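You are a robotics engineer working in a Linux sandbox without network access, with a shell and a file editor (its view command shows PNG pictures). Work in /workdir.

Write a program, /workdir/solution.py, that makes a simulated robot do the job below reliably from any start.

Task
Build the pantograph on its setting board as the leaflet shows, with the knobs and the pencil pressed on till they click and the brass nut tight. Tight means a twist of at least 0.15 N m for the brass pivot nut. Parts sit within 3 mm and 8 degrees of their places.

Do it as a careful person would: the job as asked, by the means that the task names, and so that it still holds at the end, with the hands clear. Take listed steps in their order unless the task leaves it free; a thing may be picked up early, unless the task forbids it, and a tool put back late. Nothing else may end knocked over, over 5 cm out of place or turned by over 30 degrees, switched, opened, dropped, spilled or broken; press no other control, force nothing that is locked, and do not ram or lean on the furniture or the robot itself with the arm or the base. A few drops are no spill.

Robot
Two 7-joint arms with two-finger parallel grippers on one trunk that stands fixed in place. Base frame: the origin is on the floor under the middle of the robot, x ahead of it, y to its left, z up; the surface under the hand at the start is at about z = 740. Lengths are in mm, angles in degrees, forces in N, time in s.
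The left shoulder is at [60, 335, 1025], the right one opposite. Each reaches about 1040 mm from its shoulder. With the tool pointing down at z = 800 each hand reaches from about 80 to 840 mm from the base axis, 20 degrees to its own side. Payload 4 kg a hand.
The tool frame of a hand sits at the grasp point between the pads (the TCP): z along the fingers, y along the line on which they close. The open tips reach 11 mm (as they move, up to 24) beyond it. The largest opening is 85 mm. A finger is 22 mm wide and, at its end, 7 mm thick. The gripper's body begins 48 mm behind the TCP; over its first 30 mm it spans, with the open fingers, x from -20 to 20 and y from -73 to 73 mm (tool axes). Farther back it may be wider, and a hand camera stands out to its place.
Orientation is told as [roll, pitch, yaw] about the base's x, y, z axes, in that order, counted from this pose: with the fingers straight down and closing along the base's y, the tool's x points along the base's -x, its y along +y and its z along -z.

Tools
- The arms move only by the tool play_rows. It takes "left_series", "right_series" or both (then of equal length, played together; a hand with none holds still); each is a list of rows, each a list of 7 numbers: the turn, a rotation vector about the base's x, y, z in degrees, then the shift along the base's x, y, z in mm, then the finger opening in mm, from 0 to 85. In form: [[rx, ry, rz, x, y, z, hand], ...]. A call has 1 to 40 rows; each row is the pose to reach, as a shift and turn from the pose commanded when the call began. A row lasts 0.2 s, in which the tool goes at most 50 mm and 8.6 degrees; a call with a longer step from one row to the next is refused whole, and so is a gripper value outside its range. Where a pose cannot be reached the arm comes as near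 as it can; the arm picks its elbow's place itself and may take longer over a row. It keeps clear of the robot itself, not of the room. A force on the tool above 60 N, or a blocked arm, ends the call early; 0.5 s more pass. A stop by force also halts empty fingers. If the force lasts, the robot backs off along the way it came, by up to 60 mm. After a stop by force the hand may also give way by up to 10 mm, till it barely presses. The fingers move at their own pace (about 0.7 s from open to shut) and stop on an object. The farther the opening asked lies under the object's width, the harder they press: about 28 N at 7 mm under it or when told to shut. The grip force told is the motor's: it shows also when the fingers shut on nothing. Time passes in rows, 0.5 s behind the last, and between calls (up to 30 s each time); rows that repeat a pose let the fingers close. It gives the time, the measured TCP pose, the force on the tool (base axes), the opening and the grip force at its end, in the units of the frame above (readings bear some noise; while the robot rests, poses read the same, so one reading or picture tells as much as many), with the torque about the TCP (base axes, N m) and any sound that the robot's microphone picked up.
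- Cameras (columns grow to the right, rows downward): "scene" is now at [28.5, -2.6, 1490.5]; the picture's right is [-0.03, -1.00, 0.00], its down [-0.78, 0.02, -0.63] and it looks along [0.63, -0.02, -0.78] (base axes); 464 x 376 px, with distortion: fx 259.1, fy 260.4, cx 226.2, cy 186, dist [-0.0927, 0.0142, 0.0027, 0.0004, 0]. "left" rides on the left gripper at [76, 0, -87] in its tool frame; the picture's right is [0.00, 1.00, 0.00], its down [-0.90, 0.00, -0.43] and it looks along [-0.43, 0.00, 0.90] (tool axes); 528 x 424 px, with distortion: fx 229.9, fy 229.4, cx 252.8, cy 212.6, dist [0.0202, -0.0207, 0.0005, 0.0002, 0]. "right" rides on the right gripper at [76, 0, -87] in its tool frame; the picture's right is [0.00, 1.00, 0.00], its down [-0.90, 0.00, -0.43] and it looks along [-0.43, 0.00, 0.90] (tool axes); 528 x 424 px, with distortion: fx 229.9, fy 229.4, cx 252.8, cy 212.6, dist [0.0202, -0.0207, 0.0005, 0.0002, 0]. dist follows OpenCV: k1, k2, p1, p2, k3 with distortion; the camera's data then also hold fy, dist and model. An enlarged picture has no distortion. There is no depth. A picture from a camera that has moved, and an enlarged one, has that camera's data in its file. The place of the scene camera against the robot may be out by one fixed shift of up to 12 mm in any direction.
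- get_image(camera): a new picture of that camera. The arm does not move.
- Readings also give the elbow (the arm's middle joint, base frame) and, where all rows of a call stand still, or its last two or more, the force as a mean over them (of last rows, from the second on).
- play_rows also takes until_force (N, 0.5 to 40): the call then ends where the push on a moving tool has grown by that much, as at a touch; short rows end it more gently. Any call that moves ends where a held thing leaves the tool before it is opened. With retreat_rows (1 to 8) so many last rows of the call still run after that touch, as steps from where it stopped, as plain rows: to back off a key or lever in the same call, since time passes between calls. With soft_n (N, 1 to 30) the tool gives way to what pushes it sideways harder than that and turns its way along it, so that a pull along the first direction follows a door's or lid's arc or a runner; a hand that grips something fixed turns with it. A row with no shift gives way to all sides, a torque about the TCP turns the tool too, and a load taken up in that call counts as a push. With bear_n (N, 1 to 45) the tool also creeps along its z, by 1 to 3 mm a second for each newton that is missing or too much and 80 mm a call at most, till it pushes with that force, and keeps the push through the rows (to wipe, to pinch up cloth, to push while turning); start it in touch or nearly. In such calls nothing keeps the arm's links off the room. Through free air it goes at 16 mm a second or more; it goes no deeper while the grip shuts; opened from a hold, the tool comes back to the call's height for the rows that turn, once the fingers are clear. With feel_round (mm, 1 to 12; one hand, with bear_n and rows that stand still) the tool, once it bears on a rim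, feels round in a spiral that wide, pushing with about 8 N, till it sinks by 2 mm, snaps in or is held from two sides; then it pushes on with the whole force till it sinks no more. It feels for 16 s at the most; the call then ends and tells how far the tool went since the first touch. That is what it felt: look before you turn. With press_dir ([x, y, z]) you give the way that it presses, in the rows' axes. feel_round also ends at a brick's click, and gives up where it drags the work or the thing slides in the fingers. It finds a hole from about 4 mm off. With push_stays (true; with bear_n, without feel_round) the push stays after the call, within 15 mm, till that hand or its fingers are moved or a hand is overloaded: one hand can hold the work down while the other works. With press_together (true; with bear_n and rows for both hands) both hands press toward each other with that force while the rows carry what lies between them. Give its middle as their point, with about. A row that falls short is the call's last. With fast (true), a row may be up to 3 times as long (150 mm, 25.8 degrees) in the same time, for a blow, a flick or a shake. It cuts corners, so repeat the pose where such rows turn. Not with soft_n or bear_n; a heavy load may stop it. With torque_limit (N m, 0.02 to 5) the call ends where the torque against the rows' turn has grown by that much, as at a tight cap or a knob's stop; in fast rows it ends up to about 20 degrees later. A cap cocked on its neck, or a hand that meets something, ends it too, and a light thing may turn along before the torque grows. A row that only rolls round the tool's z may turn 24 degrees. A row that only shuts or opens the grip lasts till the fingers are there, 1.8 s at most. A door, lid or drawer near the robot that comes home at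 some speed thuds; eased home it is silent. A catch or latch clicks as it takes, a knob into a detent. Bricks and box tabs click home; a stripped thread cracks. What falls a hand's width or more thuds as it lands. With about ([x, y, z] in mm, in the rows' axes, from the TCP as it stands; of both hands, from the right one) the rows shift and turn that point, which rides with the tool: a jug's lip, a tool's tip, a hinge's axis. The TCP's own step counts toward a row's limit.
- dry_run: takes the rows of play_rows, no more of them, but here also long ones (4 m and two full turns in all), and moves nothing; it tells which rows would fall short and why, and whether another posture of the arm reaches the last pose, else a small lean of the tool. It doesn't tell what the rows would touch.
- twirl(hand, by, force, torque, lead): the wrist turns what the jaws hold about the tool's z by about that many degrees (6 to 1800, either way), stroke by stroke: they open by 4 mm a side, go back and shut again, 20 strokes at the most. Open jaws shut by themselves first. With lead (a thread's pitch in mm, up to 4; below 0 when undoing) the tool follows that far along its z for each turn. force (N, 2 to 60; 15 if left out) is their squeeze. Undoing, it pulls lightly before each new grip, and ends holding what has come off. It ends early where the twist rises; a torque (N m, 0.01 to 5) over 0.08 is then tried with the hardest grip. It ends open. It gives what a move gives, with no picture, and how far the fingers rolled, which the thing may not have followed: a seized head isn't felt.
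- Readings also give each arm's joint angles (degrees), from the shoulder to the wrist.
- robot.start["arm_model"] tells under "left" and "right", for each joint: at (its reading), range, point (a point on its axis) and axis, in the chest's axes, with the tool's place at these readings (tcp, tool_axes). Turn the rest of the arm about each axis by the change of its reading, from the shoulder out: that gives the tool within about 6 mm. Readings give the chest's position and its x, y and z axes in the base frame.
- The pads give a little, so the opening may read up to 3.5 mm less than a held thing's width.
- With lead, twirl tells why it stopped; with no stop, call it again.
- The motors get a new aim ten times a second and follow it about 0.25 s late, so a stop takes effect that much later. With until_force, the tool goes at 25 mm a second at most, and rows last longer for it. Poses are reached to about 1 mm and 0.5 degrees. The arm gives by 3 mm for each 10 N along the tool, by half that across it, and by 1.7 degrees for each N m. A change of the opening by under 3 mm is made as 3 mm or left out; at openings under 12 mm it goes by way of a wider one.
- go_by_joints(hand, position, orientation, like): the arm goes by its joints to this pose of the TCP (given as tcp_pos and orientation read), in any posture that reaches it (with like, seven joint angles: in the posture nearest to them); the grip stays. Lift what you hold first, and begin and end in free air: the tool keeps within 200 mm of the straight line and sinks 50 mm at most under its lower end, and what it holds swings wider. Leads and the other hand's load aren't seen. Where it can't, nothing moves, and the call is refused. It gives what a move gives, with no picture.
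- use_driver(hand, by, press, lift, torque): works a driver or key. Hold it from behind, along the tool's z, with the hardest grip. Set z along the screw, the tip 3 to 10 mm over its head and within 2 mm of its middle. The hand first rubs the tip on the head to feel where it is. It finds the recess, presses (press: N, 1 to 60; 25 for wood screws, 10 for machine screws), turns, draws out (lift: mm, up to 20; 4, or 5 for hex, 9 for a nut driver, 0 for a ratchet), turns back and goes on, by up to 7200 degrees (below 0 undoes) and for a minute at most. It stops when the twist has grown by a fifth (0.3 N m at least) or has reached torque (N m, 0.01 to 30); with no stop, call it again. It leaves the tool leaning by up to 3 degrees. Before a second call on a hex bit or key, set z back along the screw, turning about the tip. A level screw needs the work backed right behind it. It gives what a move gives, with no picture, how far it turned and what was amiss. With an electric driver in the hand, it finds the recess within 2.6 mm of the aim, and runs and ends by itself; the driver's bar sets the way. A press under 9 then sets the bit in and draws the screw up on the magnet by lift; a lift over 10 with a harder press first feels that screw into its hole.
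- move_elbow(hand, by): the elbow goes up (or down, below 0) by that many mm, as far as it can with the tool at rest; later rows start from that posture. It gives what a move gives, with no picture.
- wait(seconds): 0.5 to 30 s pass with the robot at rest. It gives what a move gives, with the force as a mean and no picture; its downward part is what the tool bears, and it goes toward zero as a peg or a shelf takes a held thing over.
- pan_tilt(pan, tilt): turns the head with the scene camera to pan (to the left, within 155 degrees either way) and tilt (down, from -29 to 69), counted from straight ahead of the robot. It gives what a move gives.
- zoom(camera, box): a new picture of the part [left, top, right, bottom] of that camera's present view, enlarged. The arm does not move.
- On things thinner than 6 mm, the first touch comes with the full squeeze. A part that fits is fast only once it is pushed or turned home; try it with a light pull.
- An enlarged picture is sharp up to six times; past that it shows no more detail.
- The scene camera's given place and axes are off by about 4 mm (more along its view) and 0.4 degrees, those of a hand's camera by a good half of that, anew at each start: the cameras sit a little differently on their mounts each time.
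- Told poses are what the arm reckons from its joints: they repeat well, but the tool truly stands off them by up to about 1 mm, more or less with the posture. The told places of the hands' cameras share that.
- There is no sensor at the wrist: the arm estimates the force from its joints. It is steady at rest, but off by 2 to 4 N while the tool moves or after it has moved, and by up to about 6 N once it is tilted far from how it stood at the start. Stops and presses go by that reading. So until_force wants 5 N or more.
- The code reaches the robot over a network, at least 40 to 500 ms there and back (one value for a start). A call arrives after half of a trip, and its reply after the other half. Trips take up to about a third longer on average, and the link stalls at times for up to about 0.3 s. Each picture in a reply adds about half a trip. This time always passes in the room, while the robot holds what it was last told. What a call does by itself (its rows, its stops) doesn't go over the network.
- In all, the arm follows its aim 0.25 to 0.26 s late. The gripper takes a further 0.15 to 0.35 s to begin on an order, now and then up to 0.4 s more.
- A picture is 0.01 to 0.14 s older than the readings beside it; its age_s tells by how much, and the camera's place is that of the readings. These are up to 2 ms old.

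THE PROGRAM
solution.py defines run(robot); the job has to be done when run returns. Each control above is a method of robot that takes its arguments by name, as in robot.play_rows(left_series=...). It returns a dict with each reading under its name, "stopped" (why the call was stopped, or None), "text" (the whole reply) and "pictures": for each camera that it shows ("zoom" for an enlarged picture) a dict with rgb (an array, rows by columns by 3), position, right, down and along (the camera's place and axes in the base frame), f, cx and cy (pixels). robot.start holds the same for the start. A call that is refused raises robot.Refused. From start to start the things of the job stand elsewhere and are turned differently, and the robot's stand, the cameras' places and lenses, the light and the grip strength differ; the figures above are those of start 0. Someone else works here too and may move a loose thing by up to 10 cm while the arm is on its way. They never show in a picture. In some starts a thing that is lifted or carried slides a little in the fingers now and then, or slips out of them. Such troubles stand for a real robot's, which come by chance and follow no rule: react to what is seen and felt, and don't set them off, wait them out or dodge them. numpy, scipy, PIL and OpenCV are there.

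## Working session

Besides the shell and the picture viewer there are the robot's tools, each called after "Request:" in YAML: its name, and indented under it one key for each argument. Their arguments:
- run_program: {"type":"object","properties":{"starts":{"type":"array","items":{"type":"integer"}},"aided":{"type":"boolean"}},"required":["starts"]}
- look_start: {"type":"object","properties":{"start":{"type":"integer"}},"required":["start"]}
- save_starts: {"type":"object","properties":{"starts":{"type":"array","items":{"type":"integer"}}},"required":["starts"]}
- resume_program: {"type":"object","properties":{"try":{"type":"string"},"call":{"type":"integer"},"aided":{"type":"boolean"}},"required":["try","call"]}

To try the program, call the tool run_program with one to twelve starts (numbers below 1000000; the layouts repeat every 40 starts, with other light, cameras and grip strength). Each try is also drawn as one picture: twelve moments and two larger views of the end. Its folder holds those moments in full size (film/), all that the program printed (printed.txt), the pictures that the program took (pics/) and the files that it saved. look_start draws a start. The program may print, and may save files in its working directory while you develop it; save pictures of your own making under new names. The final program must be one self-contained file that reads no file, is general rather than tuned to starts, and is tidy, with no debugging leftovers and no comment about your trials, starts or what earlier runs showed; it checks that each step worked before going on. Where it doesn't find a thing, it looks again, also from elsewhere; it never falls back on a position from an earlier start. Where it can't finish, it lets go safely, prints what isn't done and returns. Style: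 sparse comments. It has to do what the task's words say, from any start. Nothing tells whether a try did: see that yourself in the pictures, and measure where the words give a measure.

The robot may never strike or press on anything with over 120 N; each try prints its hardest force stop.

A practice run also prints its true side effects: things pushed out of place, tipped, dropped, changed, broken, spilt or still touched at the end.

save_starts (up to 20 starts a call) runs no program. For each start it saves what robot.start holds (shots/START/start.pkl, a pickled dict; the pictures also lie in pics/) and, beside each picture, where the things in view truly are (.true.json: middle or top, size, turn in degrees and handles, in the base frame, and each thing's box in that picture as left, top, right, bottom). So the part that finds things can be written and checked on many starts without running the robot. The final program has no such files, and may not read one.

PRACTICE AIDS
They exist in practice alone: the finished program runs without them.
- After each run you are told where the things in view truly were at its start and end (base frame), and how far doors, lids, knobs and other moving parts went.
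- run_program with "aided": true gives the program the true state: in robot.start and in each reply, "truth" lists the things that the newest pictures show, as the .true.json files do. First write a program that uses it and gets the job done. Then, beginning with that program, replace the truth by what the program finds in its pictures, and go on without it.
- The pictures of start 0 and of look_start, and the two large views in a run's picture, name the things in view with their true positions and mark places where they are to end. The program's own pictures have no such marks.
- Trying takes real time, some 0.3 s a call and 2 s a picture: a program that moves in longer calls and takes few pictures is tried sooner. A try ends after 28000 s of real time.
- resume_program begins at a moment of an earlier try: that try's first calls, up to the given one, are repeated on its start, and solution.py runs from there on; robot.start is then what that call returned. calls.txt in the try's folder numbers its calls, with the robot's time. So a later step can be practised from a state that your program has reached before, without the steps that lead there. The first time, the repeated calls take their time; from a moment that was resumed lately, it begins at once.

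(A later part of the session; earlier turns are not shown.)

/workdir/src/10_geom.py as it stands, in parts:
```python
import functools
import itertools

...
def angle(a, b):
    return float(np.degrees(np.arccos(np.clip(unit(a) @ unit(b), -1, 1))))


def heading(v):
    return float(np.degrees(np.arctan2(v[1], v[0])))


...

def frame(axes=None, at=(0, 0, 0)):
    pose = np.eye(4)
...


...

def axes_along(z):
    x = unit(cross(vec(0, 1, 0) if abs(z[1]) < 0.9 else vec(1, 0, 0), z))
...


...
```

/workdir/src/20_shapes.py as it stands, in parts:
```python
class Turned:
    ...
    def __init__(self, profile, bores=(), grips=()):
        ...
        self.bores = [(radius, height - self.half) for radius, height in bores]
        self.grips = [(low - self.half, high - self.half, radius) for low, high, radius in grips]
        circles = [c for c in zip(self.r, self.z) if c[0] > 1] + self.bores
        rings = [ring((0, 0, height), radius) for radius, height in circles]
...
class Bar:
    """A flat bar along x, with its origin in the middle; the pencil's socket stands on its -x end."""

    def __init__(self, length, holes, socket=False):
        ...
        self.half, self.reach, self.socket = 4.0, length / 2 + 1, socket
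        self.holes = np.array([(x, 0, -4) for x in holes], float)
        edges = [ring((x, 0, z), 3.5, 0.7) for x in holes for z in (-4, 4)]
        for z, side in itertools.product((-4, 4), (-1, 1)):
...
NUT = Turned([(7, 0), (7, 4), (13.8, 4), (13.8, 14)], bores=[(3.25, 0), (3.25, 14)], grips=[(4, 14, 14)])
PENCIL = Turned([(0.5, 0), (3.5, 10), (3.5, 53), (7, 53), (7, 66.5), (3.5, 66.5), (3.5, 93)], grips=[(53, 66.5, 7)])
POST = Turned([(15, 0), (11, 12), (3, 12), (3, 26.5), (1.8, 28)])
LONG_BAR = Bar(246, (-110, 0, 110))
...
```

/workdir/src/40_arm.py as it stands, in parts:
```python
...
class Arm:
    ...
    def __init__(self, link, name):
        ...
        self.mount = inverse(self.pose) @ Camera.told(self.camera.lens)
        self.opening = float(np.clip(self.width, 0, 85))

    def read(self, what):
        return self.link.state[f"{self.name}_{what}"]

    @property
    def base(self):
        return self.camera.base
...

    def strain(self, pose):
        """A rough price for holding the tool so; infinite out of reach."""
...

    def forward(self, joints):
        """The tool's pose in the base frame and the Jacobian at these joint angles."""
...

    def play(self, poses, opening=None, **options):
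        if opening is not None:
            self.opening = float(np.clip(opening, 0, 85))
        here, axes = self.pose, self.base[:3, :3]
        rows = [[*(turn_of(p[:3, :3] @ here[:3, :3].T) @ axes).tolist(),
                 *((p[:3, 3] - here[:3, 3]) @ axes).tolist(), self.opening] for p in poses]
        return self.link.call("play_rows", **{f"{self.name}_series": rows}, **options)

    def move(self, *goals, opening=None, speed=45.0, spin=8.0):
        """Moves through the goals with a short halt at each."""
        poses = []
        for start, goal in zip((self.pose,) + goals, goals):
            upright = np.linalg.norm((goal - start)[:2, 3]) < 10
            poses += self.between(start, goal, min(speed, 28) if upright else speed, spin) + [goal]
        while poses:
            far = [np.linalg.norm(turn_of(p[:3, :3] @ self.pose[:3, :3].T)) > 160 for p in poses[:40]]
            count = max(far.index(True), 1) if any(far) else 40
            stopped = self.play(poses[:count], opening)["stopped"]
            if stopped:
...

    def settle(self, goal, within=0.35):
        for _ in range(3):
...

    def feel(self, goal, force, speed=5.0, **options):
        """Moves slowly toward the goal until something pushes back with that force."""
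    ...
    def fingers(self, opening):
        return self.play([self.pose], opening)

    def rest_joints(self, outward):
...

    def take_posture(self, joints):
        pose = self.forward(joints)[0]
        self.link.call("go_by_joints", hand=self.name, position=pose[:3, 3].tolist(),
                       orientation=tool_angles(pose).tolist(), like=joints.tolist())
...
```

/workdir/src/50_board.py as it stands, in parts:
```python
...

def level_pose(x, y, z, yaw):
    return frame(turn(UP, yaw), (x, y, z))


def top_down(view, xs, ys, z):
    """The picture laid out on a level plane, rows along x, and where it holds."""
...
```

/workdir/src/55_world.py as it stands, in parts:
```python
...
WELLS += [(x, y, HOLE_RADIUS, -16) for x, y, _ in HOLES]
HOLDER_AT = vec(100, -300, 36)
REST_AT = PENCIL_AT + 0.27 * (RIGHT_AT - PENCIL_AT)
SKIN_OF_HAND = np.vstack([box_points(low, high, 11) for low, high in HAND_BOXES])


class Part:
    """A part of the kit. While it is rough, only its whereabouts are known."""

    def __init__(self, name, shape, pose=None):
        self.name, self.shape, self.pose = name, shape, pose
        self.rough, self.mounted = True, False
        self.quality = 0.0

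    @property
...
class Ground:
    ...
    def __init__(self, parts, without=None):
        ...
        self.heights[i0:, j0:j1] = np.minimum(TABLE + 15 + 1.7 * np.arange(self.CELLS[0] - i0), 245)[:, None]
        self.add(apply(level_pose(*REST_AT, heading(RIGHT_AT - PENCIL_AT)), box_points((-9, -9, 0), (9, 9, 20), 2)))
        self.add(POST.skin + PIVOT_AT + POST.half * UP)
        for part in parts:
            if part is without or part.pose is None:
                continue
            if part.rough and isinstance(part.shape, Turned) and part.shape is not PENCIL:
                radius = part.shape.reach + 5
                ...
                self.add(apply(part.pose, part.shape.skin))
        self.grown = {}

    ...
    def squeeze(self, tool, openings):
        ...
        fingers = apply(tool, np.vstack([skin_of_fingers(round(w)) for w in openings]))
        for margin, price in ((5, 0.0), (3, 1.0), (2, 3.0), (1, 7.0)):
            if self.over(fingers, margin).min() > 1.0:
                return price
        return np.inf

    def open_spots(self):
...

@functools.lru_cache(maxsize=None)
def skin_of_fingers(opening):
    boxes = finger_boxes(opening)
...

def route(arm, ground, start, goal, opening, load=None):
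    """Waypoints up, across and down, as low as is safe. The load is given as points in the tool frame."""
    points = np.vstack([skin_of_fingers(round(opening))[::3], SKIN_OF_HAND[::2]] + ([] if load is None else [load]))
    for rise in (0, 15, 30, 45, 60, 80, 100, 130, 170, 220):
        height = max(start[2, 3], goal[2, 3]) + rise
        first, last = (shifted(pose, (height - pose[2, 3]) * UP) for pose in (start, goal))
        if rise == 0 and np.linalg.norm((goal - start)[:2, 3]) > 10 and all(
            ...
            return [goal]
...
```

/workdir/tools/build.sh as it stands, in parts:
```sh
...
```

View /workdir/view/c.png

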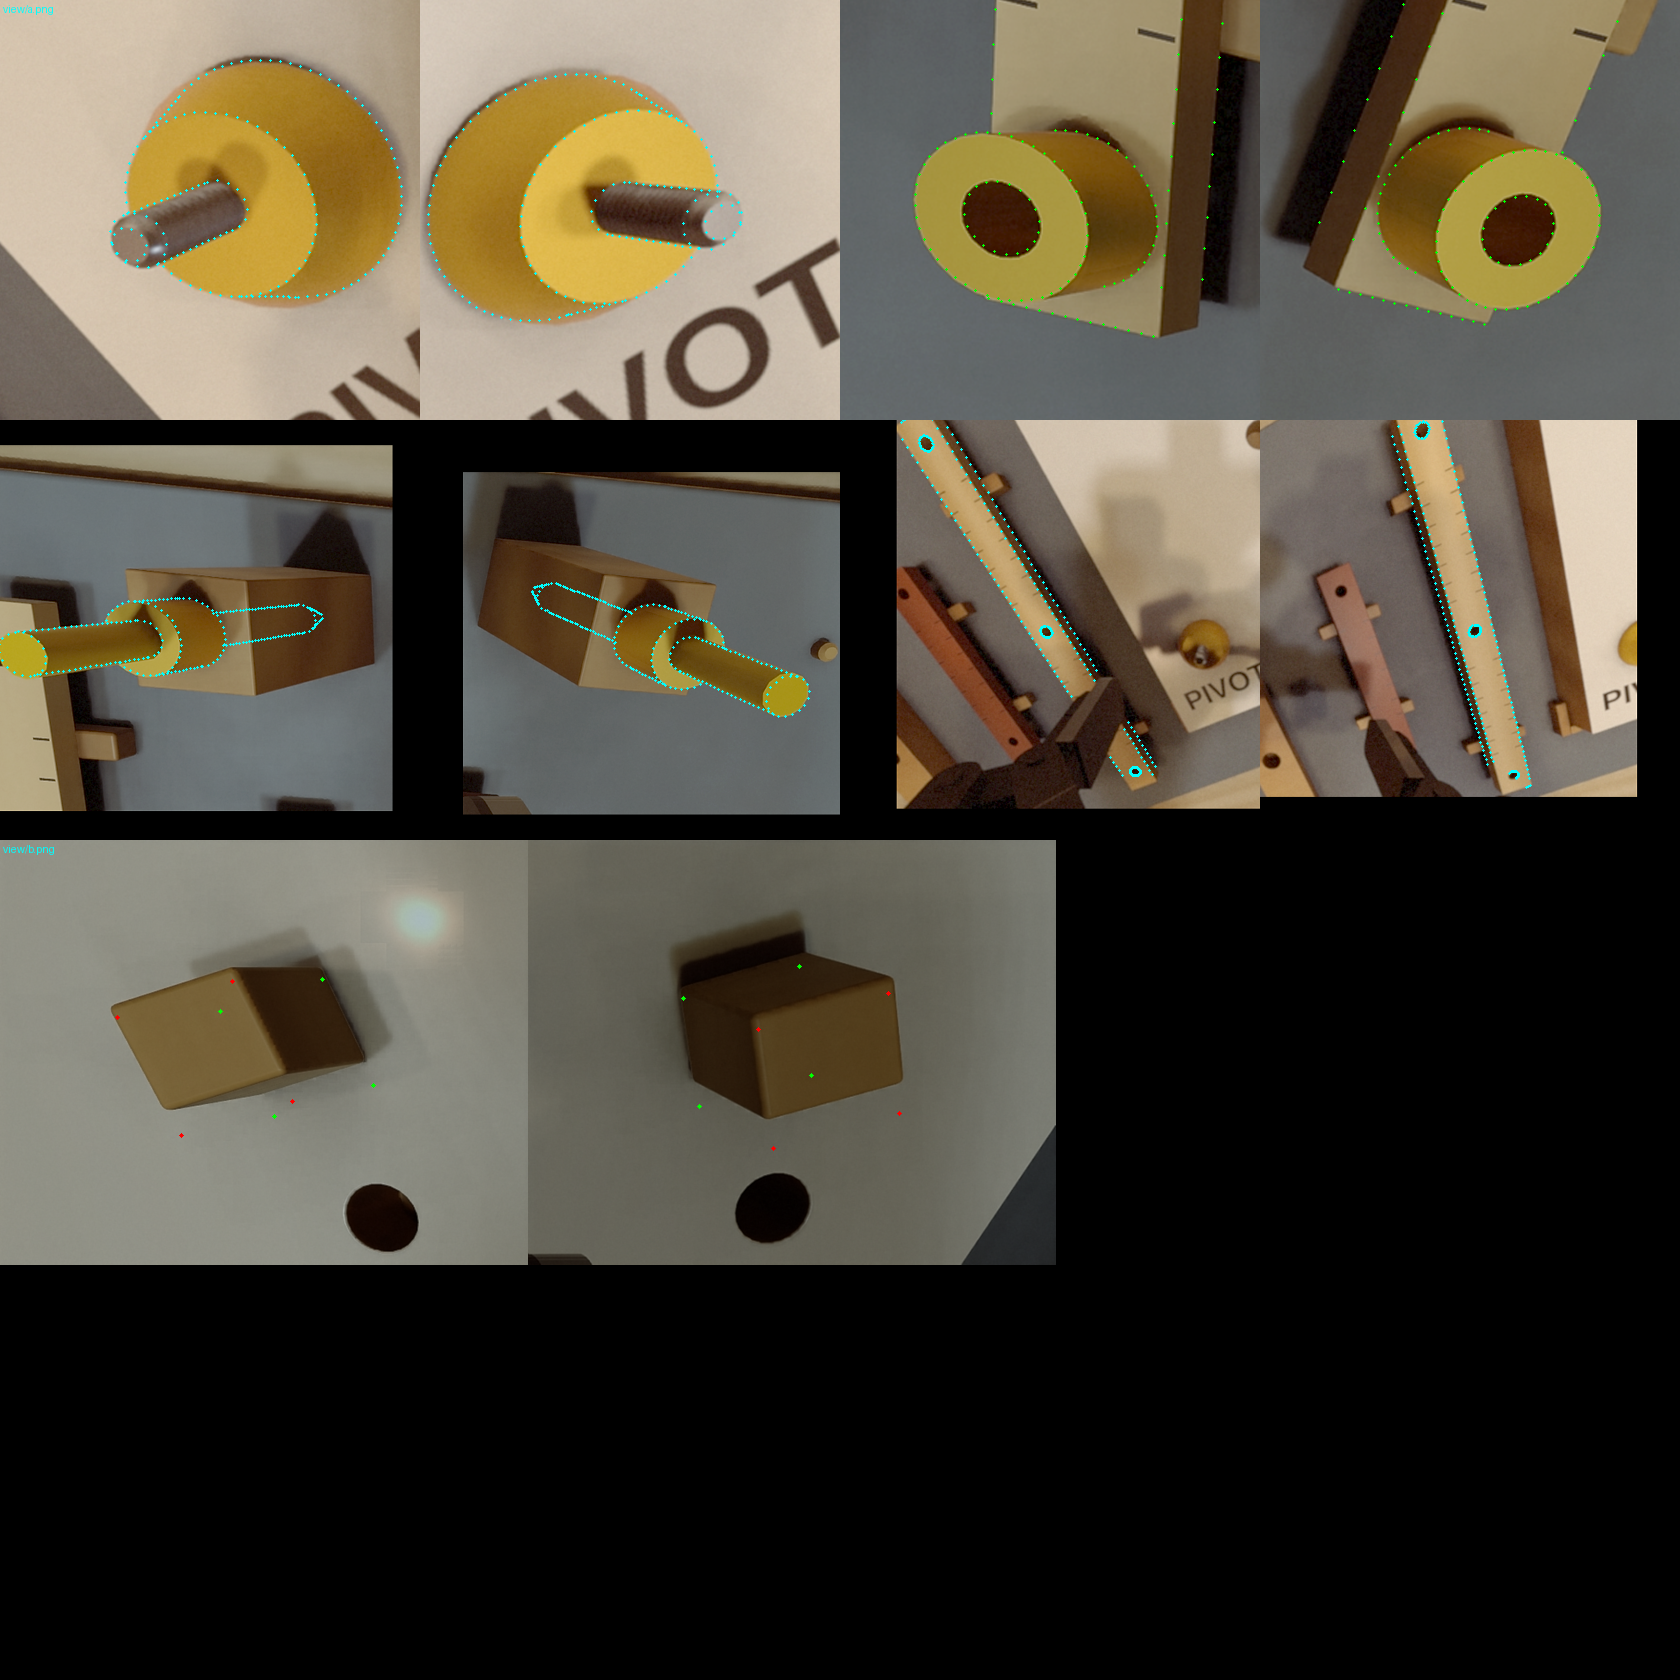

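```bash
cd /workdir; python3 - <<'E'
def sub(f,a,b):
    s=open(f).read(); assert a in s,(f,a); open(f,'w').write(s.replace(a,b))
G='src/10_geom.py'
sub(G,'import functools\n','import collections\nimport functools\n')
sub(G,"return float(np.degrees(np.arccos(np.clip(unit(a) @ unit(b), -1, 1))))","return np.degrees(np.arccos(np.clip((unit(a) * unit(b)).sum(-1), -1, 1)))")
sub(G,"return float(np.degrees(np.arctan2(v[1], v[0])))","return np.degrees(np.arctan2(v[..., 1], v[..., 0]))")
sub(G,"def axes_along(z):","""def level_pose(x, y, z, yaw):
    return frame(turn(UP, yaw), (x, y, z))


def axes_along(z):""")
sub('src/50_board.py','''def level_pose(x, y, z, yaw):
    return frame(turn(UP, yaw), (x, y, z))


''','')
S='src/20_shapes.py'
sub(S,'''        self.grips = [(low - self.half, high - self.half, radius) for low, high, radius in grips]
''','''        self.spins = np.array([level_pose(0, 0, 0, yaw) for yaw in range(0, 360, 15)])
        self.slants, self.offsets = range(0, 181, 15), (0, -4, 4, -8, 8)
        self.grips = [((np.arange(low, high, 0.5) + 0.25 - self.half)[:, None] * UP, radius, 0.0)
                      for low, high, radius in grips]
''')
sub(S,'''        self.holes = np.array([(x, 0, -4) for x in holes], float)
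''','''        self.spins = np.array([level_pose(0, 0, 0, yaw) for yaw in ((0,) if socket else (0, 180))])
        self.slants, self.offsets = range(-30, 31, 10), (0,)
        flank = np.array([(x, 0, z) for x in (-9, -3, 3, 9) for z in np.linspace(-3.4, 3.4, 6)])
        self.grips = [(flank + (x, 0, 0), 10, abs(x) / 25) for x in (0, -18, 18, -32, 32, -50, 50)]
''')
sub(S,"(7, 53), (7, 66.5), (3.5, 66.5), (3.5, 93)], grips=[(53, 66.5, 7)])","(7, 53), (7, 67), (3.5, 67), (3.5, 93.4)], grips=[(53, 67, 7)])")
sub(S,"POST = Turned([(15, 0)","POST = Turned([(16, 0)")
A='src/40_arm.py'
s=open(A).read()
i=s.index("    def strain(self, pose):"); j=s.index("    def forward(self")
s=s[:i]+'''    def strain(self, poses):
        """A rough price for holding the tool at each pose; infinite out of reach."""
        wrist = poses[..., :3, :3] @ WRIST_AT + poses[..., :3, 3] - self.shoulder
        stretch, outward = np.linalg.norm(wrist, axis=-1), unit(wrist)
        sag = np.arccos(np.clip((stretch ** 2 + 314 ** 2 - 421 ** 2) / (2 * 314 * stretch), -1, 1))[..., None]
        forearm = outward * np.cos(sag) - unit(UP - outward[..., 2:] * outward) * np.sin(sag)
        bend = angle(forearm, poses[..., :3, 2])
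        twist = np.abs(wrap(heading(-poses[..., :3, 0]) - self.easy_yaw(poses[..., :3, 3])))
        price = (excess(stretch, 660) / 20 + excess(30, bend) / 8 + excess(bend, 95) / 5
                 + (twist / 90) ** 2 + excess(twist, 135) / 5)
        return np.where((stretch > 275) & (stretch < 722), price, np.inf)

'''+s[j:]
i=s.index("    def play(self"); j=s.index("    def move(self")
s=s[:i]+'''    def play(self, poses, opening=None, **options):
        if opening is not None:
            self.opening = float(np.clip(opening, 0, 85))
        here, axes = self.pose, self.base[:3, :3]
        # Rows count from the commanded pose. Making up half of the last miss converges without hunting.
        if self.aim is not None and np.abs(self.aim - here).max() < 3:
            here = (here + self.aim) / 2
        rows = [[*(turn_of(p[:3, :3] @ here[:3, :3].T) @ axes).tolist(),
                 *((p[:3, 3] - here[:3, 3]) @ axes).tolist(), self.opening] for p in poses]
        reply = self.link.call("play_rows", **{f"{self.name}_series": rows}, **options)
        self.aim = None if reply["stopped"] else poses[-1]
        return reply

    def stay(self, rows=1, **options):
        self.aim = None
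        return self.link.call("play_rows", **{f"{self.name}_series": [[0] * 6 + [self.opening]] * rows}, **options)

'''+s[j:]
i=s.index("    def settle(self"); j=s.index("    def feel(self")
s=s[:i]+s[j:]
s=s.replace('''        return self.play([self.pose], opening)
''','''        self.opening = float(np.clip(opening, 0, 85))
        self.stay()
''')
s=s.replace('''        self.opening = float(np.clip(self.width, 0, 85))
''','''        self.opening = float(np.clip(self.width, 0, 85))
        self.aim = None
''')
s=s.replace('''        pose = self.forward(joints)[0]
        self.link.call("go_by''','''        pose, self.aim = self.forward(joints)[0], None
        self.link.call("go_by''')
open(A,'w').write(s)
sub(G,"def frame(axes","""def excess(value, limit):
    return np.maximum(value - limit, 0)


def frame(axes""")
W='src/55_world.py'
sub(W,"PENCIL_AT + 0.27 *","PENCIL_AT + 0.305 *")
sub(W,"box_points((-9, -9, 0), (9, 9, 20), 2)","box_points((-8, -9, 0), (8, 9, 20), 2)")
s=open(W).read()
i=s.index("        for part in parts:"); j=s.index("        self.grown = {}")
s=s[:i]+'''        for part in parts:
            if part is not without:
                self.add(apply(part.pose, part.shape.skin))
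'''+s[j:]
i=s.index("class Part:"); j=s.index("    @property\n    def at")
s=s[:i]+'''class Part:
    """A part of the kit whose pose is known."""

    def __init__(self, shape, pose):
        self.shape, self.pose = shape, pose
        self.mounted, self.moves = False, 0

'''+s[j:]
s=s.replace('''        for margin, price in ((5, 0.0), (3, 1.0), (2, 3.0), (1, 7.0)):
            if self.over(fingers, margin).min() > 1.0:
                return price
        return np.inf
''','''        return min(price + clearance_price(self.over(fingers, margin).min())
                   for margin, price in ((5, 0.0), (3, 1.0), (2, 3.0), (1, 7.0)))
''')
s=s.replace('''@functools.lru_cache(maxsize=None)
def skin_of''','''def clearance_price(height):
    return np.where(height > 1.2, 0.8 * excess(3.5, height), np.inf)


@functools.lru_cache(maxsize=None)
def skin_of''')
i=s.index("def route(")
s=s[:i]+'''def route(arm, ground, start, goal, opening, load=None):
    """Waypoints up, across and down, as low as is safe. The load is given as points in the tool frame."""
    points = np.vstack([skin_of_fingers(round(opening))[::3], SKIN_OF_HAND[::2]] + ([] if load is None else [load]))

    def free(first, last):
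        swept = np.array([apply(pose, points) for pose in [first] + arm.between(first, last, 15, 5)])
        return swept[..., 2].min() > LOOSE_TOP + 8 and ground.over(swept, 12).min() > 10

    if np.linalg.norm((goal - start)[:2, 3]) < 4 and np.abs(goal - start)[:3, :3].max() < 0.03 or free(start, goal):
        return [goal]
    for rise in (0, 10, 20, 30, 45, 60, 80, 100, 130, 170, 220):
        height = max(start[2, 3], goal[2, 3]) + rise
        first, last = (shifted(pose, (height - pose[2, 3]) * UP) for pose in (start, goal))
        if free(first, last):
            return [p for p, end in ((first, start), (last, goal)) if p[2, 3] > end[2, 3] + 1] + [goal]
    raise Trouble("there is no free way")
'''
s=s.replace("HOLDER_AT = vec(100, -300, 36)\n","HOLDER_AT = vec(100, -300, 36)\nLOOSE_TOP = TRAY + 2 * GLIDE.half\n")
open(W,'w').write(s)
E
cat > src/60_cell.py <<'E'


def eye_pose(arm, target, distance, sideways, lean, ahead, twist=0):
    """A tool pose with the camera at that distance from the target, so many degrees to its side and beyond it."""
    bearing = turn(UP, heading(target - arm.shoulder))
    axes = turn(bearing[:, 1], -lean) @ tool_axes(arm.easy_yaw(target) + twist)
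    eye = target + distance * bearing @ unit(vec(np.tan(np.radians(ahead)), np.tan(np.radians(sideways)), 1))
    return frame(axes, eye - axes @ CAMERA_AT)


class Cell:
    """The robot and what it knows of the table. One arm works at a time while the other is parked."""

    PARKED = 45

    def __init__(self, robot):
        self.link = Link(robot)
        self.arms = [Arm(self.link, name) for name in ("left", "right")]
        self.scene = Camera(self.link, "scene")
        self.parts, self.working, self.held, self.grip = [], None, None, None

    def ground(self, without=None):
        return Ground(self.parts, without or self.held)

    def way(self, arm, goal):
        load = None if self.held is None else apply(self.grip, self.held.shape.skin[::5])
        return route(arm, self.ground(), arm.pose, goal, max(arm.opening, arm.width), load)

    def rest(self, arm, outward=0):
        """Takes the hand up and away, and the arm back to its elbow-up posture."""
        joints = arm.rest_joints(outward)
        pose = arm.base @ arm.forward(joints)[0]
        inward = unit((arm.shoulder - arm.pose[:3, 3]) * (1, 1, 0))
        rise = max(170 - arm.pose[2, 3], 0) * UP
        for goal in (pose, shifted(arm.pose, rise + 90 * inward), shifted(arm.pose, rise)):
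            try:
                way = self.way(arm, goal)
                if arm.predict(way) is not None:
                    arm.move(*way)
                    break
            except Trouble as why:
                note("rest:", why)  # DEV
                continue
        if np.abs(arm.joints - joints).max() > 20:
            arm.take_posture(joints)

    def park(self):
        if self.working:
            self.rest(self.working, self.PARKED)
        self.working = None

    def use(self, arm):
        if self.working is not arm:
            self.park()
            self.working = arm

    def go(self, arm, goal, opening=None, then=()):
        """Moves to the goal clear of everything, in a posture from which the later poses can be reached too."""
        self.use(arm)
        way = self.way(arm, goal)
        if arm.predict(way + list(then)) is None or arm.drifted() and self.held is None:
            note("reset", arm.joints)  # DEV
            self.rest(arm)
            way = self.way(arm, goal)
            if arm.predict(way) is None:
                raise Trouble(f"the {arm.name} arm does not reach there")
        if opening is not None and len(way) > 1 and arm.pose[2, 3] < way[0][2, 3]:
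            arm.move(way.pop(0))
        arm.move(*way, opening=opening)

    def scene_view(self, points):
        return self.scene.shoot(self.scene.base @ self.head, points)

    def locate_board(self):
        for arm in self.arms:
            arm.take_posture(arm.rest_joints(self.PARKED))
        for tilt in (52, 46, 58):
            self.link.call("pan_tilt", pan=0, tilt=tilt)
            self.head = Camera.told(self.link.call("get_image", camera="scene")["pictures"]["scene"])
            view = self.scene_view(np.array([(x, y, BOARD_TOP) for x in (400, 880) for y in (-360, 360)]))
            score, board = find_board(view, vec(640, 0, BOARD_TOP), 220, np.arange(-25, 25.1))
            if score > 0.55:
                for camera in [self.scene] + [arm.camera for arm in self.arms]:
                    camera.base = inverse(board)
                return
        raise Trouble("the setting board does not show")

    def calibrate(self):
        self.locate_board()
        holes = np.vstack([around(hole, 14) for hole in HOLES])
        overview = self.scene_view(holes)
        for arm in self.arms[::-1]:
            views = []
            for sideways, lean, ahead, twist in ((20, 20, 0, 0), (-20, 20, -5, 0), (0, 20, -10, -75),
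                                                 (0, 45, -25, 0), (0, 20, -10, 75)):
                pose = eye_pose(arm, vec(5, -30, 0), 280, sideways * arm.side, lean, ahead, twist * arm.side)
                try:
                    self.go(arm, pose, opening=85)
                    views.append(arm.shoot(holes))
                except Trouble as why:
                    note("cal view:", why)  # DEV
                    continue
            calibrate(arm.camera, views, 2.5, [20, 20, 1, 2])
        self.scene.base = self.arms[0].base
        calibrate(self.scene, [overview], 8, [0.1, 0.1, 0.1, 0.02])

    def views_of(self, at, radius, ahead=12):
        """Two pictures of a place by the hand that gets there best, from either side."""
        ground, choices = self.ground(), []
        for arm in self.arms:
            pair = []
            for side in (-1, 1):
                options = []
                for sideways, lean in itertools.product((24, 13, 35), (0, 10, 20, 30, 40)):
                    pose = eye_pose(arm, at, 240 + radius / 2, side * sideways, lean, ahead - lean)
                    price = arm.strain(pose) + lean / 20 + abs(sideways - 24) / 8
                    options.append((price + 3 * ground.squeeze(pose, [85]), pose))
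                pair.append(min(options, key=lambda option: option[0]))
            price = pair[0][0] + pair[1][0] - 2.0 * (arm is self.working) - arm.side * at[1] / 100
            choices.append((price, arm, [pose for _, pose in pair]))
        price, arm, poses = min(choices, key=lambda choice: choice[0])
        if not np.isfinite(price):
            raise Trouble("no hand gets a view of that place")
        views = []
        for pose in sorted(poses, key=lambda p: np.linalg.norm((p - arm.pose)[:3, 3])):
            self.go(arm, pose, opening=85)
            views.append(arm.shoot(around(at, radius)))
        return views
E
python3 - <<'E'
def sub(f,a,b):
    s=open(f).read(); assert a in s,(f,a); open(f,'w').write(s.replace(a,b))
sub('/workdir/src/40_arm.py','''    def take_posture(self''','''    def drifted(self):
        """Whether the elbow has wandered far from its place above the line from shoulder to wrist."""
        line = unit(apply(self.pose, WRIST_AT) - self.shoulder)
        elbow = apply(self.base, self.read("elbow")) - self.shoulder
        return angle(elbow - (elbow @ line) * line, UP - line[2] * line) > 45 or abs(self.joints[4]) > 110

    def take_posture(self''')
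E
cat > src/70_plan.py <<'E'


Plan = collections.namedtuple("Plan", "price arm pick place target width opening")
SIDE = vec(0, 1, 0)
HOVER = 45.0


def slanted(slant):
    """Tool axes in a part's frame for both sides of the camera: closing along y, leaning from -z toward x."""
    axes = turn(SIDE, -slant) @ TOOL_DOWN
    return axes, axes @ turn(UP, 180)


@functools.lru_cache(maxsize=None)
def holds_of(shape):
    """All ways to hold a shape: tool poses in its frame, with their widths, slants and prices."""
    holds = []
    for (contact, radius, price), slant, offset in itertools.product(shape.grips, shape.slants, shape.offsets):
        tip, wider = tip_of(2 * radius), shape.skin[np.abs(shape.skin[:, 1]) > radius + 0.3]
        for axes, depth in itertools.product(slanted(slant), np.arange(-3, 11, 1.5)):
            tool = frame(axes, contact.mean(0) + axes @ (offset, 0, depth - tip))
            pads, others = apply(inverse(tool), contact), apply(inverse(tool), wider)
            covered = np.sum((np.abs(pads[:, 0]) < 10) & (pads[:, 2] < tip - 0.5))
            if covered > 6 and not np.any((np.abs(others[:, 0]) < 13) & (others[:, 2] < tip + 2)):
                holds.append((tool, 2.0 * radius, slant, price + 30 / min(covered, 26) + abs(offset) / 5))
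    return [np.array(column) for column in zip(*holds)]


def tool_prices(arm, ground, tools, widths):
    """The price of the arm's posture at each tool pose, and the least that the fingertips' room adds to it."""
    tilt = angle(tools[..., :3, 2], -UP)
    posture = np.where(tilt < 63, arm.strain(tools) + (tilt / 30) ** 2, np.inf)
    corners = np.array([[(x, y * (w / 2 + 3), tip_of(w), 1) for x in (-11, 11) for y in (-1, 1)] for w in widths])
    heights = ground.over(corners @ np.swapaxes(tools, -1, -2)[..., :3], 1)
    return posture, clearance_price(heights.min(-1))


def roomiest(ground, tools, posture, least, width):
    """The few cheapest of the tool poses, as (price, index, opening)."""
    found = []
    for i in np.argsort(posture + least)[:14]:
        if np.isfinite(posture[i] + least[i]) and len(found) < 4:
            price, opening = min((ground.squeeze(tools[i], (width, width + gap)) + extra, width + gap)
                                 for gap, extra in ((13, 0), (7, 1)))
            if np.isfinite(price):
                found.append((posture[i] + price, i, opening))
    return found


def carry_poses(arm, ground, part, pick, place, width):
    """The waypoints of a pick and place, from above the part on."""
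    load = apply(inverse(pick) @ part.pose, part.shape.skin[::5])
    return [pick] + route(arm, ground, pick, place, width, load)


def reachable(arm, ground, part, pick, place, width):
    try:
        way = [shifted(pick, (HOVER + 15) * UP)] + carry_poses(arm, ground, part, pick, place, width)
    except Trouble:
        return False
    return arm.predict(way, arm.rest_joints(0)) is not None


def best_plan(arms, ground, part, targets, extras, slant_limit=180):
    """The cheapest way to take the part to one of the target poses, or None."""
    tools, widths, slants, prices = holds_of(part.shape)
    allowed = np.abs(slants) <= slant_limit
    tools, widths, slants, prices = tools[allowed], widths[allowed], slants[allowed], prices[allowed]
    picks, places = (part.pose @ part.shape.spins)[:, None] @ tools, targets[:, None] @ tools
    queue = []
    for arm in arms:
        at_pick, at_place = tool_prices(arm, ground, picks, widths), tool_prices(arm, ground, places, widths)
        at_place = at_place[0] + extras[:, None], at_place[1]
        bounds = prices + sum(at_pick).min(0) + sum(at_place).min(0)
        queue += [(bounds[h], arm, h, at_pick, at_place) for h in np.flatnonzero(np.isfinite(bounds))]
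    best, failed = None, set()
    for bound, arm, h, at_pick, at_place in sorted(queue, key=lambda entry: entry[0])[:400]:
        if best and bound > best.price - 0.2:
            break
        starts = roomiest(ground, picks[:, h], *(a[:, h] for a in at_pick), widths[h])
        ends = roomiest(ground, places[:, h], *(a[:, h] for a in at_place), widths[h]) if starts else []
        for (first, i, opening), (last, j, release) in sorted(itertools.product(starts, ends),
                                                             key=lambda pair: pair[0][0] + pair[1][0]):
            price, key = prices[h] + first + last, (arm.name, tools[h, :3, 0].round(2).tobytes(), i, j)
            if key in failed or best and price >= best.price or len(failed) > 150:
                continue
            if reachable(arm, ground, part, picks[i, h], places[j, h], widths[h]):
                best = Plan(price, arm, picks[i, h], places[j, h], targets[j], widths[h], (opening, release))
            else:
                failed.add(key)
    return best


def resting_places(fitter, ground, part):
    """Poses to set a part down in, with prices that tell how well the fitting arm can take it on from there."""
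    shape, spots = part.shape, []
    for at, room in ground.open_spots():
        if room > shape.reach + 5 or isinstance(shape, Bar) and room > 30:
            ease = fitter.strain(frame(tool_axes(fitter.easy_yaw(at)), at + 35 * UP))
            spots.append((min(ease, 9) + np.linalg.norm(at - part.at) / 250 + excess(45, room) / 8, at))
    chosen = []
    for price, at in sorted(spots, key=lambda spot: spot[0]):
        if len(chosen) < 5 and all(np.linalg.norm(at - other) > 80 for _, other in chosen):
            chosen.append((price, at))
    squat = shape.half < shape.reach * 0.7
    stances = [(0, 0), (15, 1), (-15, 1), (90, 6)] if squat else [(0, 0 if part.tilt < 45 else 9), (90, 3)]
    poses, prices = [], []
    for (price, at), (tilt, extra), spin in itertools.product(chosen, stances, TURNS):
        pose = spin @ frame(turn(SIDE, tilt))
        pose[:3, 3] = at - apply(pose, shape.skin)[:, 2].min() * UP
        if tilt == 90:
            extra += min(9, *(fitter.strain(pose @ frame(axes)) for axes in slanted(45)))
        if abs(tilt - part.tilt) > 20 or tilt == 90 or np.linalg.norm(pose[:3, 3] - part.at) > 40:
            poses.append(pose)
            prices.append(price + extra)
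    return np.array(poses), np.array(prices)


TURNS = [level_pose(0, 0, 0, yaw) for yaw in range(0, 360, 30)]
E
cat > src/65_find.py <<'E'


LEVEL = np.eye(6)[:, [0, 1]]
LEVEL_AND_YAW = np.eye(6)[:, [0, 1, 5]]


def tidy_pose(shape, pose):
    """Takes a slight tilt for none, and turns a round part's x axis downhill."""
    axes, tilt = pose[:3, :3], angle(pose[:3, 2], UP)
    if isinstance(shape, Bar):
        if tilt > 135 and not shape.socket:
            return tidy_pose(shape, pose @ frame(turn((1, 0, 0), 180)))
        return level_pose(*pose[:3, 3], heading(axes[:, 0])) if tilt < 1.5 else pose
    tilt = 0 if tilt < 3.5 else 180 if tilt > 176.5 else tilt
    return level_pose(*pose[:3, 3], heading(axes[:, 2]) if tilt % 180 else 0) @ frame(turn((0, 1, 0), tilt))


def best_fit(views, shape, rough):
    """The pose near a rough one that the pictures bear out best, as (match, pose)."""
    if isinstance(shape, Bar):
        orientations = [turn(UP, yaw) @ rough[:3, :3] for yaw in np.arange(-8, 8.1)]
        guesses = coarse_search(views, shape, rough[:3, 3], orientations, box_of_shifts(14, 14, 8))[:5]
    else:
        guesses = coarse_search(views, shape, rough[:3, 3], sphere_axes(13), box_of_shifts(16, 16, 16))[:24]
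    poses = [refine(views, shape, pose) for _, pose in guesses]
    score, pose = max(((match(views, shape, pose), pose) for pose in poses), key=lambda fit: fit[0])
    return score, tidy_pose(shape, refine(views, shape, pose, (0.5, 0.4, 0.3, 0.3)))


def examine(cell, shape, rough, ahead=12):
    views = cell.views_of(rough[:3, 3], shape.reach + 25, ahead)
    score, pose = best_fit(views, shape, rough)
    note("examine", NAMES[shape], rough[:3, 3], "->", pose[:3, 3], "tilt", angle(pose[:3, 2], UP), "score", score)  # DEV
    keep("examine", views, shape=NAMES[shape], rough=rough, pose=pose, score=score)  # DEV
    return score, pose


NAMES = {GLIDE: "white glide", TRACER: "red tracer", KNOB: "pivot knob", NUT: "brass pivot nut",
         PENCIL: "collared pencil", LONG_BAR: "plain long bar", SHORT_BAR: "short bar", PENCIL_BAR: "pencil bar"}


def candidates(cell, shape):
    cell.park()
    truth = cell.link.call("get_image", camera="scene")["truth"]
    found = []
    for t in truth:
        if t["name"] == NAMES[shape]:
            at = apply(cell.scene.base, t["centre"]) - (6 * UP if shape is PENCIL_BAR else 0)
            found.append(level_pose(*at, t["yaw"] + 180))
    return found


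def survey(cell, shapes):
    """Finds the loose parts of these shapes that are not yet known."""
    rough = [(shape, pose) for shape in shapes for pose in candidates(cell, shape)]
    for shape, pose in sorted(rough, key=lambda r: -r[1][1, 3]):
        if any(part.shape is shape and np.linalg.norm(part.at - pose[:3, 3]) < 12 for part in cell.parts):
            continue
        score, pose = examine(cell, shape, pose)
        if score > 0.3:
            cell.parts.append(Part(shape, pose))
E
cat > src/80_handle.py <<'E'


class Lost(Trouble):
    """A part is not where it was thought to be."""


def outline_points(shape, pose, margin):
    points = apply(pose, shape.skin[::7])
    return np.vstack([points + step for step in around(np.zeros(3), margin)])


def pick(cell, part, plan):
    """Checks that the part is still there, and takes it."""
    arm, shape = plan.arm, part.shape
    onward = carry_poses(arm, cell.ground(part), part, plan.pick, plan.place, plan.width)
    cell.go(arm, shifted(plan.pick, HOVER * UP), opening=max(plan.opening[0], 45), then=onward)
    view = arm.shoot(outline_points(shape, part.pose, 8))
    round_and_upright = isinstance(shape, Turned) and abs(part.tilt - 90) > 80
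    seen = refine([view], shape, part.pose, freedom=LEVEL if round_and_upright else LEVEL_AND_YAW)
    score = match([view], shape, seen)
    note("hover", (seen - part.pose)[:3, 3], turn_of(seen[:3, :3] @ part.pose[:3, :3].T)[2], "score", score)  # DEV
    keep("hover", [view], shape=NAMES[shape], guess=part.pose, pose=seen, score=score)  # DEV
    if score < 0.3:
        raise Lost(f"the {NAMES[shape]} has moved")
    tool, part.pose = seen @ inverse(part.pose) @ plan.pick, seen
    near = shifted(tool, min(2 * shape.half, 30) * UP)
    arm.move(near, opening=plan.opening[0])
    if arm.feel(tool, 9)["stopped"] and (arm.pose - tool)[2, 3] > 2:
        arm.move(shifted(tool, HOVER * UP))
        raise Lost(f"the fingers met something at the {NAMES[shape]}")
    if np.linalg.norm((arm.pose - tool)[:3, 3]) > 1.2:
        arm.move(tool)
    note("  at pick", (arm.pose - tool)[:3, 3], arm.force)  # DEV
    arm.fingers(0)
    note("  closed", arm.width, arm.read("grip_force"), (arm.pose - tool)[:3, 3], arm.force)  # DEV
    if not plan.width - 4.5 < arm.width < plan.width + 2:
        arm.fingers(plan.opening[0])
        arm.move(shifted(tool, HOVER * UP))
        raise Lost(f"the fingers did not get the {NAMES[shape]}")
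    cell.held, cell.grip = part, centred(inverse(arm.pose) @ part.pose)


def centred(grip):
    """The pose in the tool frame that the closing fingers push a part to."""
    across = unit(grip[:3, 1] * (0, 1, 0))
    along = unit(grip[:3, 2] * (1, 0, 1))
    return frame(np.column_stack([cross(across, along), across, along]), grip[:3, 3] * (1, 0, 1))


def sight_in_hand(cell, view):
    """Measures how the held part sits between the fingers."""
    shape, tool = cell.held.shape, cell.working.pose
    guess, axes = tool @ cell.grip, tool[:3, :3]
    freedom = np.block([[axes, np.zeros((3, 1))], [np.zeros((3, 3)), axes[:, 1:2]]])
    if isinstance(shape, Bar):
        freedom = np.eye(6)
    slides = box_of_shifts(12, 0, 12) @ axes.T
    swings = [turn(axes[:, 1], a) @ guess[:3, :3] for a in np.arange(-8, 8.1) * min(5, 100 / shape.reach)]
    guesses = [guess] + [pose for _, pose in coarse_search([view], shape, guess[:3, 3], swings, slides)[:4]]
    poses = [refine([view], shape, pose, (1.2, 0.9, 0.6, 0.4, 0.3, 0.2, 0.2, 0.2), freedom) for pose in guesses]
    scores = [match([view], shape, pose, 0.2) for pose in poses]
    scores[0] += 0.03
    pose = poses[int(np.argmax(scores))]
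    note("in hand", (pose - guess)[:3, 3] @ axes, turn_of(pose[:3, :3] @ guess[:3, :3].T) @ axes, "scores", np.array(scores), "width", cell.working.width)  # DEV
    keep("hand", [view], shape=NAMES[shape], guess=guess, pose=pose, score=max(scores))  # DEV
    if max(scores) < 0.3:
        raise Lost(f"the {NAMES[shape]} is not in the hand")
    cell.grip = inverse(tool) @ pose


def tool_for(cell, target, planned):
    """The tool pose, near the planned one, that brings the held part to the target."""
    if isinstance(cell.held.shape, Bar):
        return target @ inverse(cell.grip)
    axis = planned[:3, :3] @ cell.grip[:3, 2]
    axes = turn(cross(axis, target[:3, 2]), angle(axis, target[:3, 2])) @ planned[:3, :3]
    return frame(axes, target[:3, 3] - axes @ cell.grip[:3, 3])


def check_hold(cell, width):
    if cell.working.width < width - 4.5:
        raise Lost(f"the {NAMES[cell.held.shape]} has slipped out")


def let_go(cell, opening):
    arm, part = cell.working, cell.held
    part.pose = tidy_pose(part.shape, arm.pose @ cell.grip)
    arm.fingers(opening)
    cell.held = None
    arm.move(shifted(arm.pose, HOVER * UP))


def set_down(cell, plan):
    arm, part = plan.arm, cell.held
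    cell.go(arm, shifted(plan.place, 25 * UP))
    check_hold(cell, plan.width)
    sight_in_hand(cell, arm.shoot(outline_points(part.shape, arm.pose @ cell.grip, 10)))
    tool = tool_for(cell, plan.target, plan.place)
    arm.move(shifted(tool, 5 * UP))
    arm.feel(shifted(tool, -0.3 * UP), 6, speed=2)
    note("set down", (arm.pose - tool)[:3, 3], arm.force)  # DEV
    let_go(cell, plan.opening[1])


def seat(cell, plan, step):
    """Lowers the held part into or onto its place, and returns how far it stays above it."""
    arm, part = plan.arm, cell.held
    back = -unit(plan.place[:3, 0] * (1, 1, 0)) * (0 if isinstance(part.shape, Bar) else 14)
    for attempt in range(4):
        cell.go(arm, shifted(plan.place, (step.travel + 18) * UP + back))
        check_hold(cell, plan.width)
        marks = [outline_points(step.mark, step.mark_pose, 4)] if step.mark else []
        view = arm.shoot(np.vstack([outline_points(part.shape, arm.pose @ cell.grip, 8)] + marks))
        sight_in_hand(cell, view)
        target = plan.target
        if step.mark:
            seen = refine([view], step.mark, step.mark_pose, (1.0, 0.7, 0.5, 0.3, 0.2, 0.2), LEVEL)
            note("  mark", (seen - step.mark_pose)[:3, 3], match([view], step.mark, seen, 0.2))  # DEV
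            if match([view], step.mark, seen, 0.2) > 0.4:
                target = shifted(target, (seen - step.mark_pose)[:3, 3])
        tool = tool_for(cell, target, plan.place)
        arm.move(shifted(tool, (step.travel + 10) * UP))
        arm.move(shifted(tool, (step.travel + 3) * UP))
        note("  above", (arm.pose - tool)[:3, 3], turn_of(arm.pose[:3, :3] @ tool[:3, :3].T), arm.force)  # DEV
        arm.feel(shifted(tool, -2 * UP), 8, speed=3)
        gap = (arm.pose - tool)[2, 3]
        note("  felt", (arm.pose - tool)[:3, 3], arm.force)  # DEV
        if gap < step.travel - 2.5:
            for force in step.forces:
                reply = arm.feel(shifted(tool, -(2 + 0.35 * force) * UP), force, speed=2)
                gap = (arm.pose - tool)[2, 3]
                note("  pushed", force, (arm.pose - tool)[:3, 3], arm.force, reply["text"][:0])  # DEV
            return gap
    raise Trouble(f"the {NAMES[part.shape]} does not go into its place")


def tighten(cell):
    arm = cell.working
    for _ in range(4):
        reply = cell.link.call("twirl", hand=arm.name, by=1080, force=20, torque=0.3, lead=1.0)
        note("  twirl", arm.pose[:3, 3], reply["text"][:400])  # DEV
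        if reply["stopped"]:
            break
    arm.aim, arm.opening = None, arm.width
E
cat > src/90_main.py <<'E'


Step = collections.namedtuple("Step", "name shape pose travel slant forces mark mark_pose")
HOLE = Turned([(HOLE_RADIUS, 0), (HOLE_RADIUS, 0.01)])
PIN = Turned([(3, 0), (3, 5.7), (1.6, 7.2)])
SCREW = Turned([(3, 0), (3, 6.5), (1.8, 8)])
SOCKET = Turned([(9, 0), (9, 12)], bores=[(3.9, 12)])


def standing(shape, at, bottom):
    return frame(at=at + (bottom + shape.half) * UP)


def spanning(start, end, bottom):
    return level_pose(*((start + end) / 2 + (bottom + 4) * UP), heading(end - start))


def leaflet_steps():
    joints = (("apex", APEX_AT), ("left", LEFT_AT), ("right", RIGHT_AT), ("tracer", TRACER_AT))
    steps = []
    for name, at in joints:
        shape = TRACER if name == "tracer" else GLIDE
        steps.append(Step(f"the {NAMES[shape]} in the {name} hole", shape, standing(shape, at, -13), 13, 45, (10,),
                          HOLE, frame(at=at)))
    for name, shape, start, end, bottom in (("the plain long bar", LONG_BAR, PIVOT_AT, APEX_AT, 12),
                                            ("the lower short bar", SHORT_BAR, TRACER_AT, RIGHT_AT, 12),
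                                            ("the upper short bar", SHORT_BAR, TRACER_AT, LEFT_AT, 20),
                                            ("the pencil bar", PENCIL_BAR, PENCIL_AT, APEX_AT, 20)):
        steps.append(Step(name, shape, spanning(start, end, bottom), 35.2 - bottom, 30, (10,), None, None))
    for name, at in joints:
        steps.append(Step(f"the knob on the {name} pin", KNOB, standing(KNOB, at, 28), 7.2, 30, (15, 25, 35),
                          PIN, standing(PIN, at, 28)))
    steps.append(Step("the brass nut", NUT, standing(NUT, PIVOT_AT, 25), 4, 0, (), SCREW, standing(SCREW, PIVOT_AT, 20)))
    steps.append(Step("the pencil", PENCIL, standing(PENCIL, PENCIL_AT, -13), 53, 45, (15, 25, 35),
                      SOCKET, standing(SOCKET, PENCIL_AT, 28)))
    return steps


def choose(cell, step):
    """The next move toward a step, as (part, plan, whether it mounts the part)."""
    loose = [part for part in cell.parts if part.shape is step.shape and not part.mounted]
    seats = step.pose @ step.shape.spins
    options = []
    for part in loose:
        plan = best_plan(cell.arms, cell.ground(part), part, seats, np.zeros(len(seats)), step.slant)
        if plan:
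            options.append((plan.price - 20 * part.moves, part, plan))
    if options and min(o[0] for o in options) < 16:
        return (*min(options, key=lambda option: option[0])[1:], True)
    part = min(loose, key=lambda p: p.tilt - 200 * p.moves)
    fitter = min(cell.arms, key=lambda arm: np.linalg.norm(arm.shoulder - step.pose[:3, 3]))
    if step.shape is not NUT:
        fitter = min(cell.arms, key=lambda arm: np.linalg.norm(arm.shoulder - part.at))
    ground = cell.ground(part)
    plan = best_plan(cell.arms, ground, part, *resting_places(fitter, ground, part))
    if plan:
        return part, plan, False
    if options:
        return (*min(options, key=lambda option: option[0])[1:], True)
    raise Trouble(f"the {NAMES[step.shape]} cannot be taken")


def advance(cell, step):
    if not any(part.shape is step.shape and not part.mounted for part in cell.parts):
        survey(cell, [step.shape])
    if not any(part.shape is step.shape and not part.mounted for part in cell.parts):
        raise Trouble(f"no {NAMES[step.shape]} was found")
    part, plan, mounts = choose(cell, step)
    note("==", step.name, "mount" if mounts else "move", plan.arm.name, "price", plan.price, "part", part.at, part.tilt, "pick", tool_angles(plan.pick), "place", tool_angles(plan.place), "to", plan.target[:3, 3], angle(plan.target[:3, 2], UP), "w", plan.width, plan.opening, (inverse(part.pose) @ plan.pick)[:3, 3])  # DEV
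    try:
        pick(cell, part, plan)
        if mounts:
            seat(cell, plan, step)
            if step.shape is NUT:
                tighten(cell)
            let_go(cell, plan.opening[1])
            part.pose, part.mounted = step.pose, True
            view = plan.arm.shoot(outline_points(part.shape, part.pose, 8))
            seen = refine([view], part.shape, part.pose)
            note("after", (seen - part.pose)[:3, 3], match([view], part.shape, seen), match([view], part.shape, part.pose))  # DEV
            keep("after", [view], shape=NAMES[part.shape], guess=part.pose, pose=seen)  # DEV
        else:
            set_down(cell, plan)
            part.moves += 1
            score, part.pose = examine(cell, part.shape, part.pose)
            if score < 0.3:
                raise Lost("it rolled away")
    except Lost:
        if cell.held:
            cell.held = None
            plan.arm.fingers(45)
        cell.parts.remove(part)
        raise
    return mounts


def run(robot):
    cell = Cell(robot)
    cell.calibrate()
    survey(cell, list(NAMES))
    for step in leaflet_steps():
        for attempt in range(6):
            try:
                if advance(cell, step):
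                    break
            except Trouble as why:
                note("TROUBLE", why)  # DEV
                print(step.name, why)
                if cell.held:
                    return
        else:
            print("not done:", step.name)
            break
    cell.park()
E
tools/build.sh dev
cat > exp/p0.py <<'E'
# offline planner test on the truths of saved starts
import json,sys,time,pickle
exec(open('/workdir/solution.py').read())
def note(*a): pass
class R:
    class Refused(Exception): pass
for s in map(int,sys.argv[1:]):
    r=R(); r.start=pickle.load(open(f'/workdir/shots/{s}/start.pkl','rb'))
    cell=Cell(r); seen={}
    for c in ['scene','left','right']:
        for t in json.load(open(f'/workdir/shots/{s}/pics/000_{c}.true.json'))['things']: seen[(t['name'],tuple(t['centre']))]=t
    b=[t for t in seen.values() if t['name']=='setting board'][0]['centre']
    base=inverse(level_pose(b[0],b[1],772,0))
    for a in cell.arms: a.camera.base=base
    rng=np.random.default_rng(s)
    for t in seen.values():
        for sh,n in NAMES.items():
            if n==t['name']:
                at=apply(base,t['centre'])-(6*UP if sh is PENCIL_BAR else 0)
                p=level_pose(*at,0 if isinstance(sh,Bar) else t['yaw'])@frame(turn(SIDE,t['tilt']))
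                cell.parts.append(Part(sh,tidy_pose(sh,p)))
    print('start',s,b)
    for step in leaflet_steps():
        for k in range(5):
            if not any(p.shape is step.shape and not p.mounted for p in cell.parts): print('  (missing)',step.name); break
            t0=time.time()
            try: part,plan,m=choose(cell,step)
            except Trouble as e: print('  FAIL',step.name,e,[(p.at,p.tilt) for p in cell.parts if p.shape is step.shape and not p.mounted]); break
            if not m or part.tilt>5 or plan.price>8 or len(sys.argv)==2:
                print('  ',step.name[4:22],'M' if m else 'move',plan.arm.name[0],round(float(plan.price),1),part.at.round(),round(part.tilt),tool_angles(plan.pick).round(),tool_angles(plan.place).round(),'' if m else (plan.target[:3,3].round(),round(angle(plan.target[:3,2],UP))),plan.width,f'{time.time()-t0:.1f}s')
            if m: part.pose,part.mounted=step.pose,True; break
            tl=angle(plan.target[:3,2],UP)
            part.pose=tidy_pose(part.shape,plan.target if tl>20 else frame(at=plan.target[:3,3]*(1,1,0)+UP*(round((plan.target[2,3]-9)/20)*20+part.shape.half))); part.moves+=1
E
python3 exp/p0.py 0
```

```text
1414 solution.py
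start 0 [645.0, -60.0, 776.0]
   white glide in the M l 3.3 [128. 370.   4.] 0 [  0.  30. 150.] [  0.  30. 135.]  6.0 0.4s
   white glide in the M l 1.7 [ 59. 418.   4.] 0 [  0.  15. 180.] [  0.  15. 150.]  6.0 0.2s
   white glide in the M l 3.1 [-157.  431.   -8.] 0 [  0.  15. 120.] [  0.  15. 135.]  6.0 0.1s
   red tracer in the  M l 1.2 [-113.  431.   -8.] 0 [  0.   0. 180.] [  0.   0. 135.]  6.0 0.2s
   plain long bar M l 2.6 [-25. 225.  -8.] 0 [   0.    0. -180.] [  0.   0. 140.]  20.0 0.2s
   lower short bar M l 1.5 [-25. 290.  -8.] 0 [  0.  10. 180.] [  0.  10. 140.]  20.0 0.2s
   upper short bar M r 1.3 [ -25. -290.   -8.] 0 [  0.   0. 180.] [   0.    0. -140.]  20.0 0.1s
   pencil bar M r 2.5 [ -25. -225.   -8.] 0 [   0.    0. -180.] [   0.    0. -140.]  20.0 0.1s
   knob on the apex p M r 5.3 [-124. -294.  -13.] 0 [   0.   15. -120.] [   0.   15. -150.]  18.0 0.5s
   knob on the left p M r 5.3 [-107. -399.  -13.] 0 [  0.   0. 180.] [   0.    0. -135.]  18.0 0.4s
   knob on the right  M r 5.3 [-192. -313.  -25.] 0 [  0.   0. 180.] [   0.    0. -150.]  18.0 0.2s
  (missing) the knob on the tracer pin
   brass nut M l 2.2 [-150. -109.  -13.] 0 [  0.   0. 150.] [  0.   0. 150.]  28.0 0.1s
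   pencil M r 2.9 [ 100. -300.   29.] 0 [  0.  15. 180.] [   0.   15. -135.]  14.0 0.2s
```

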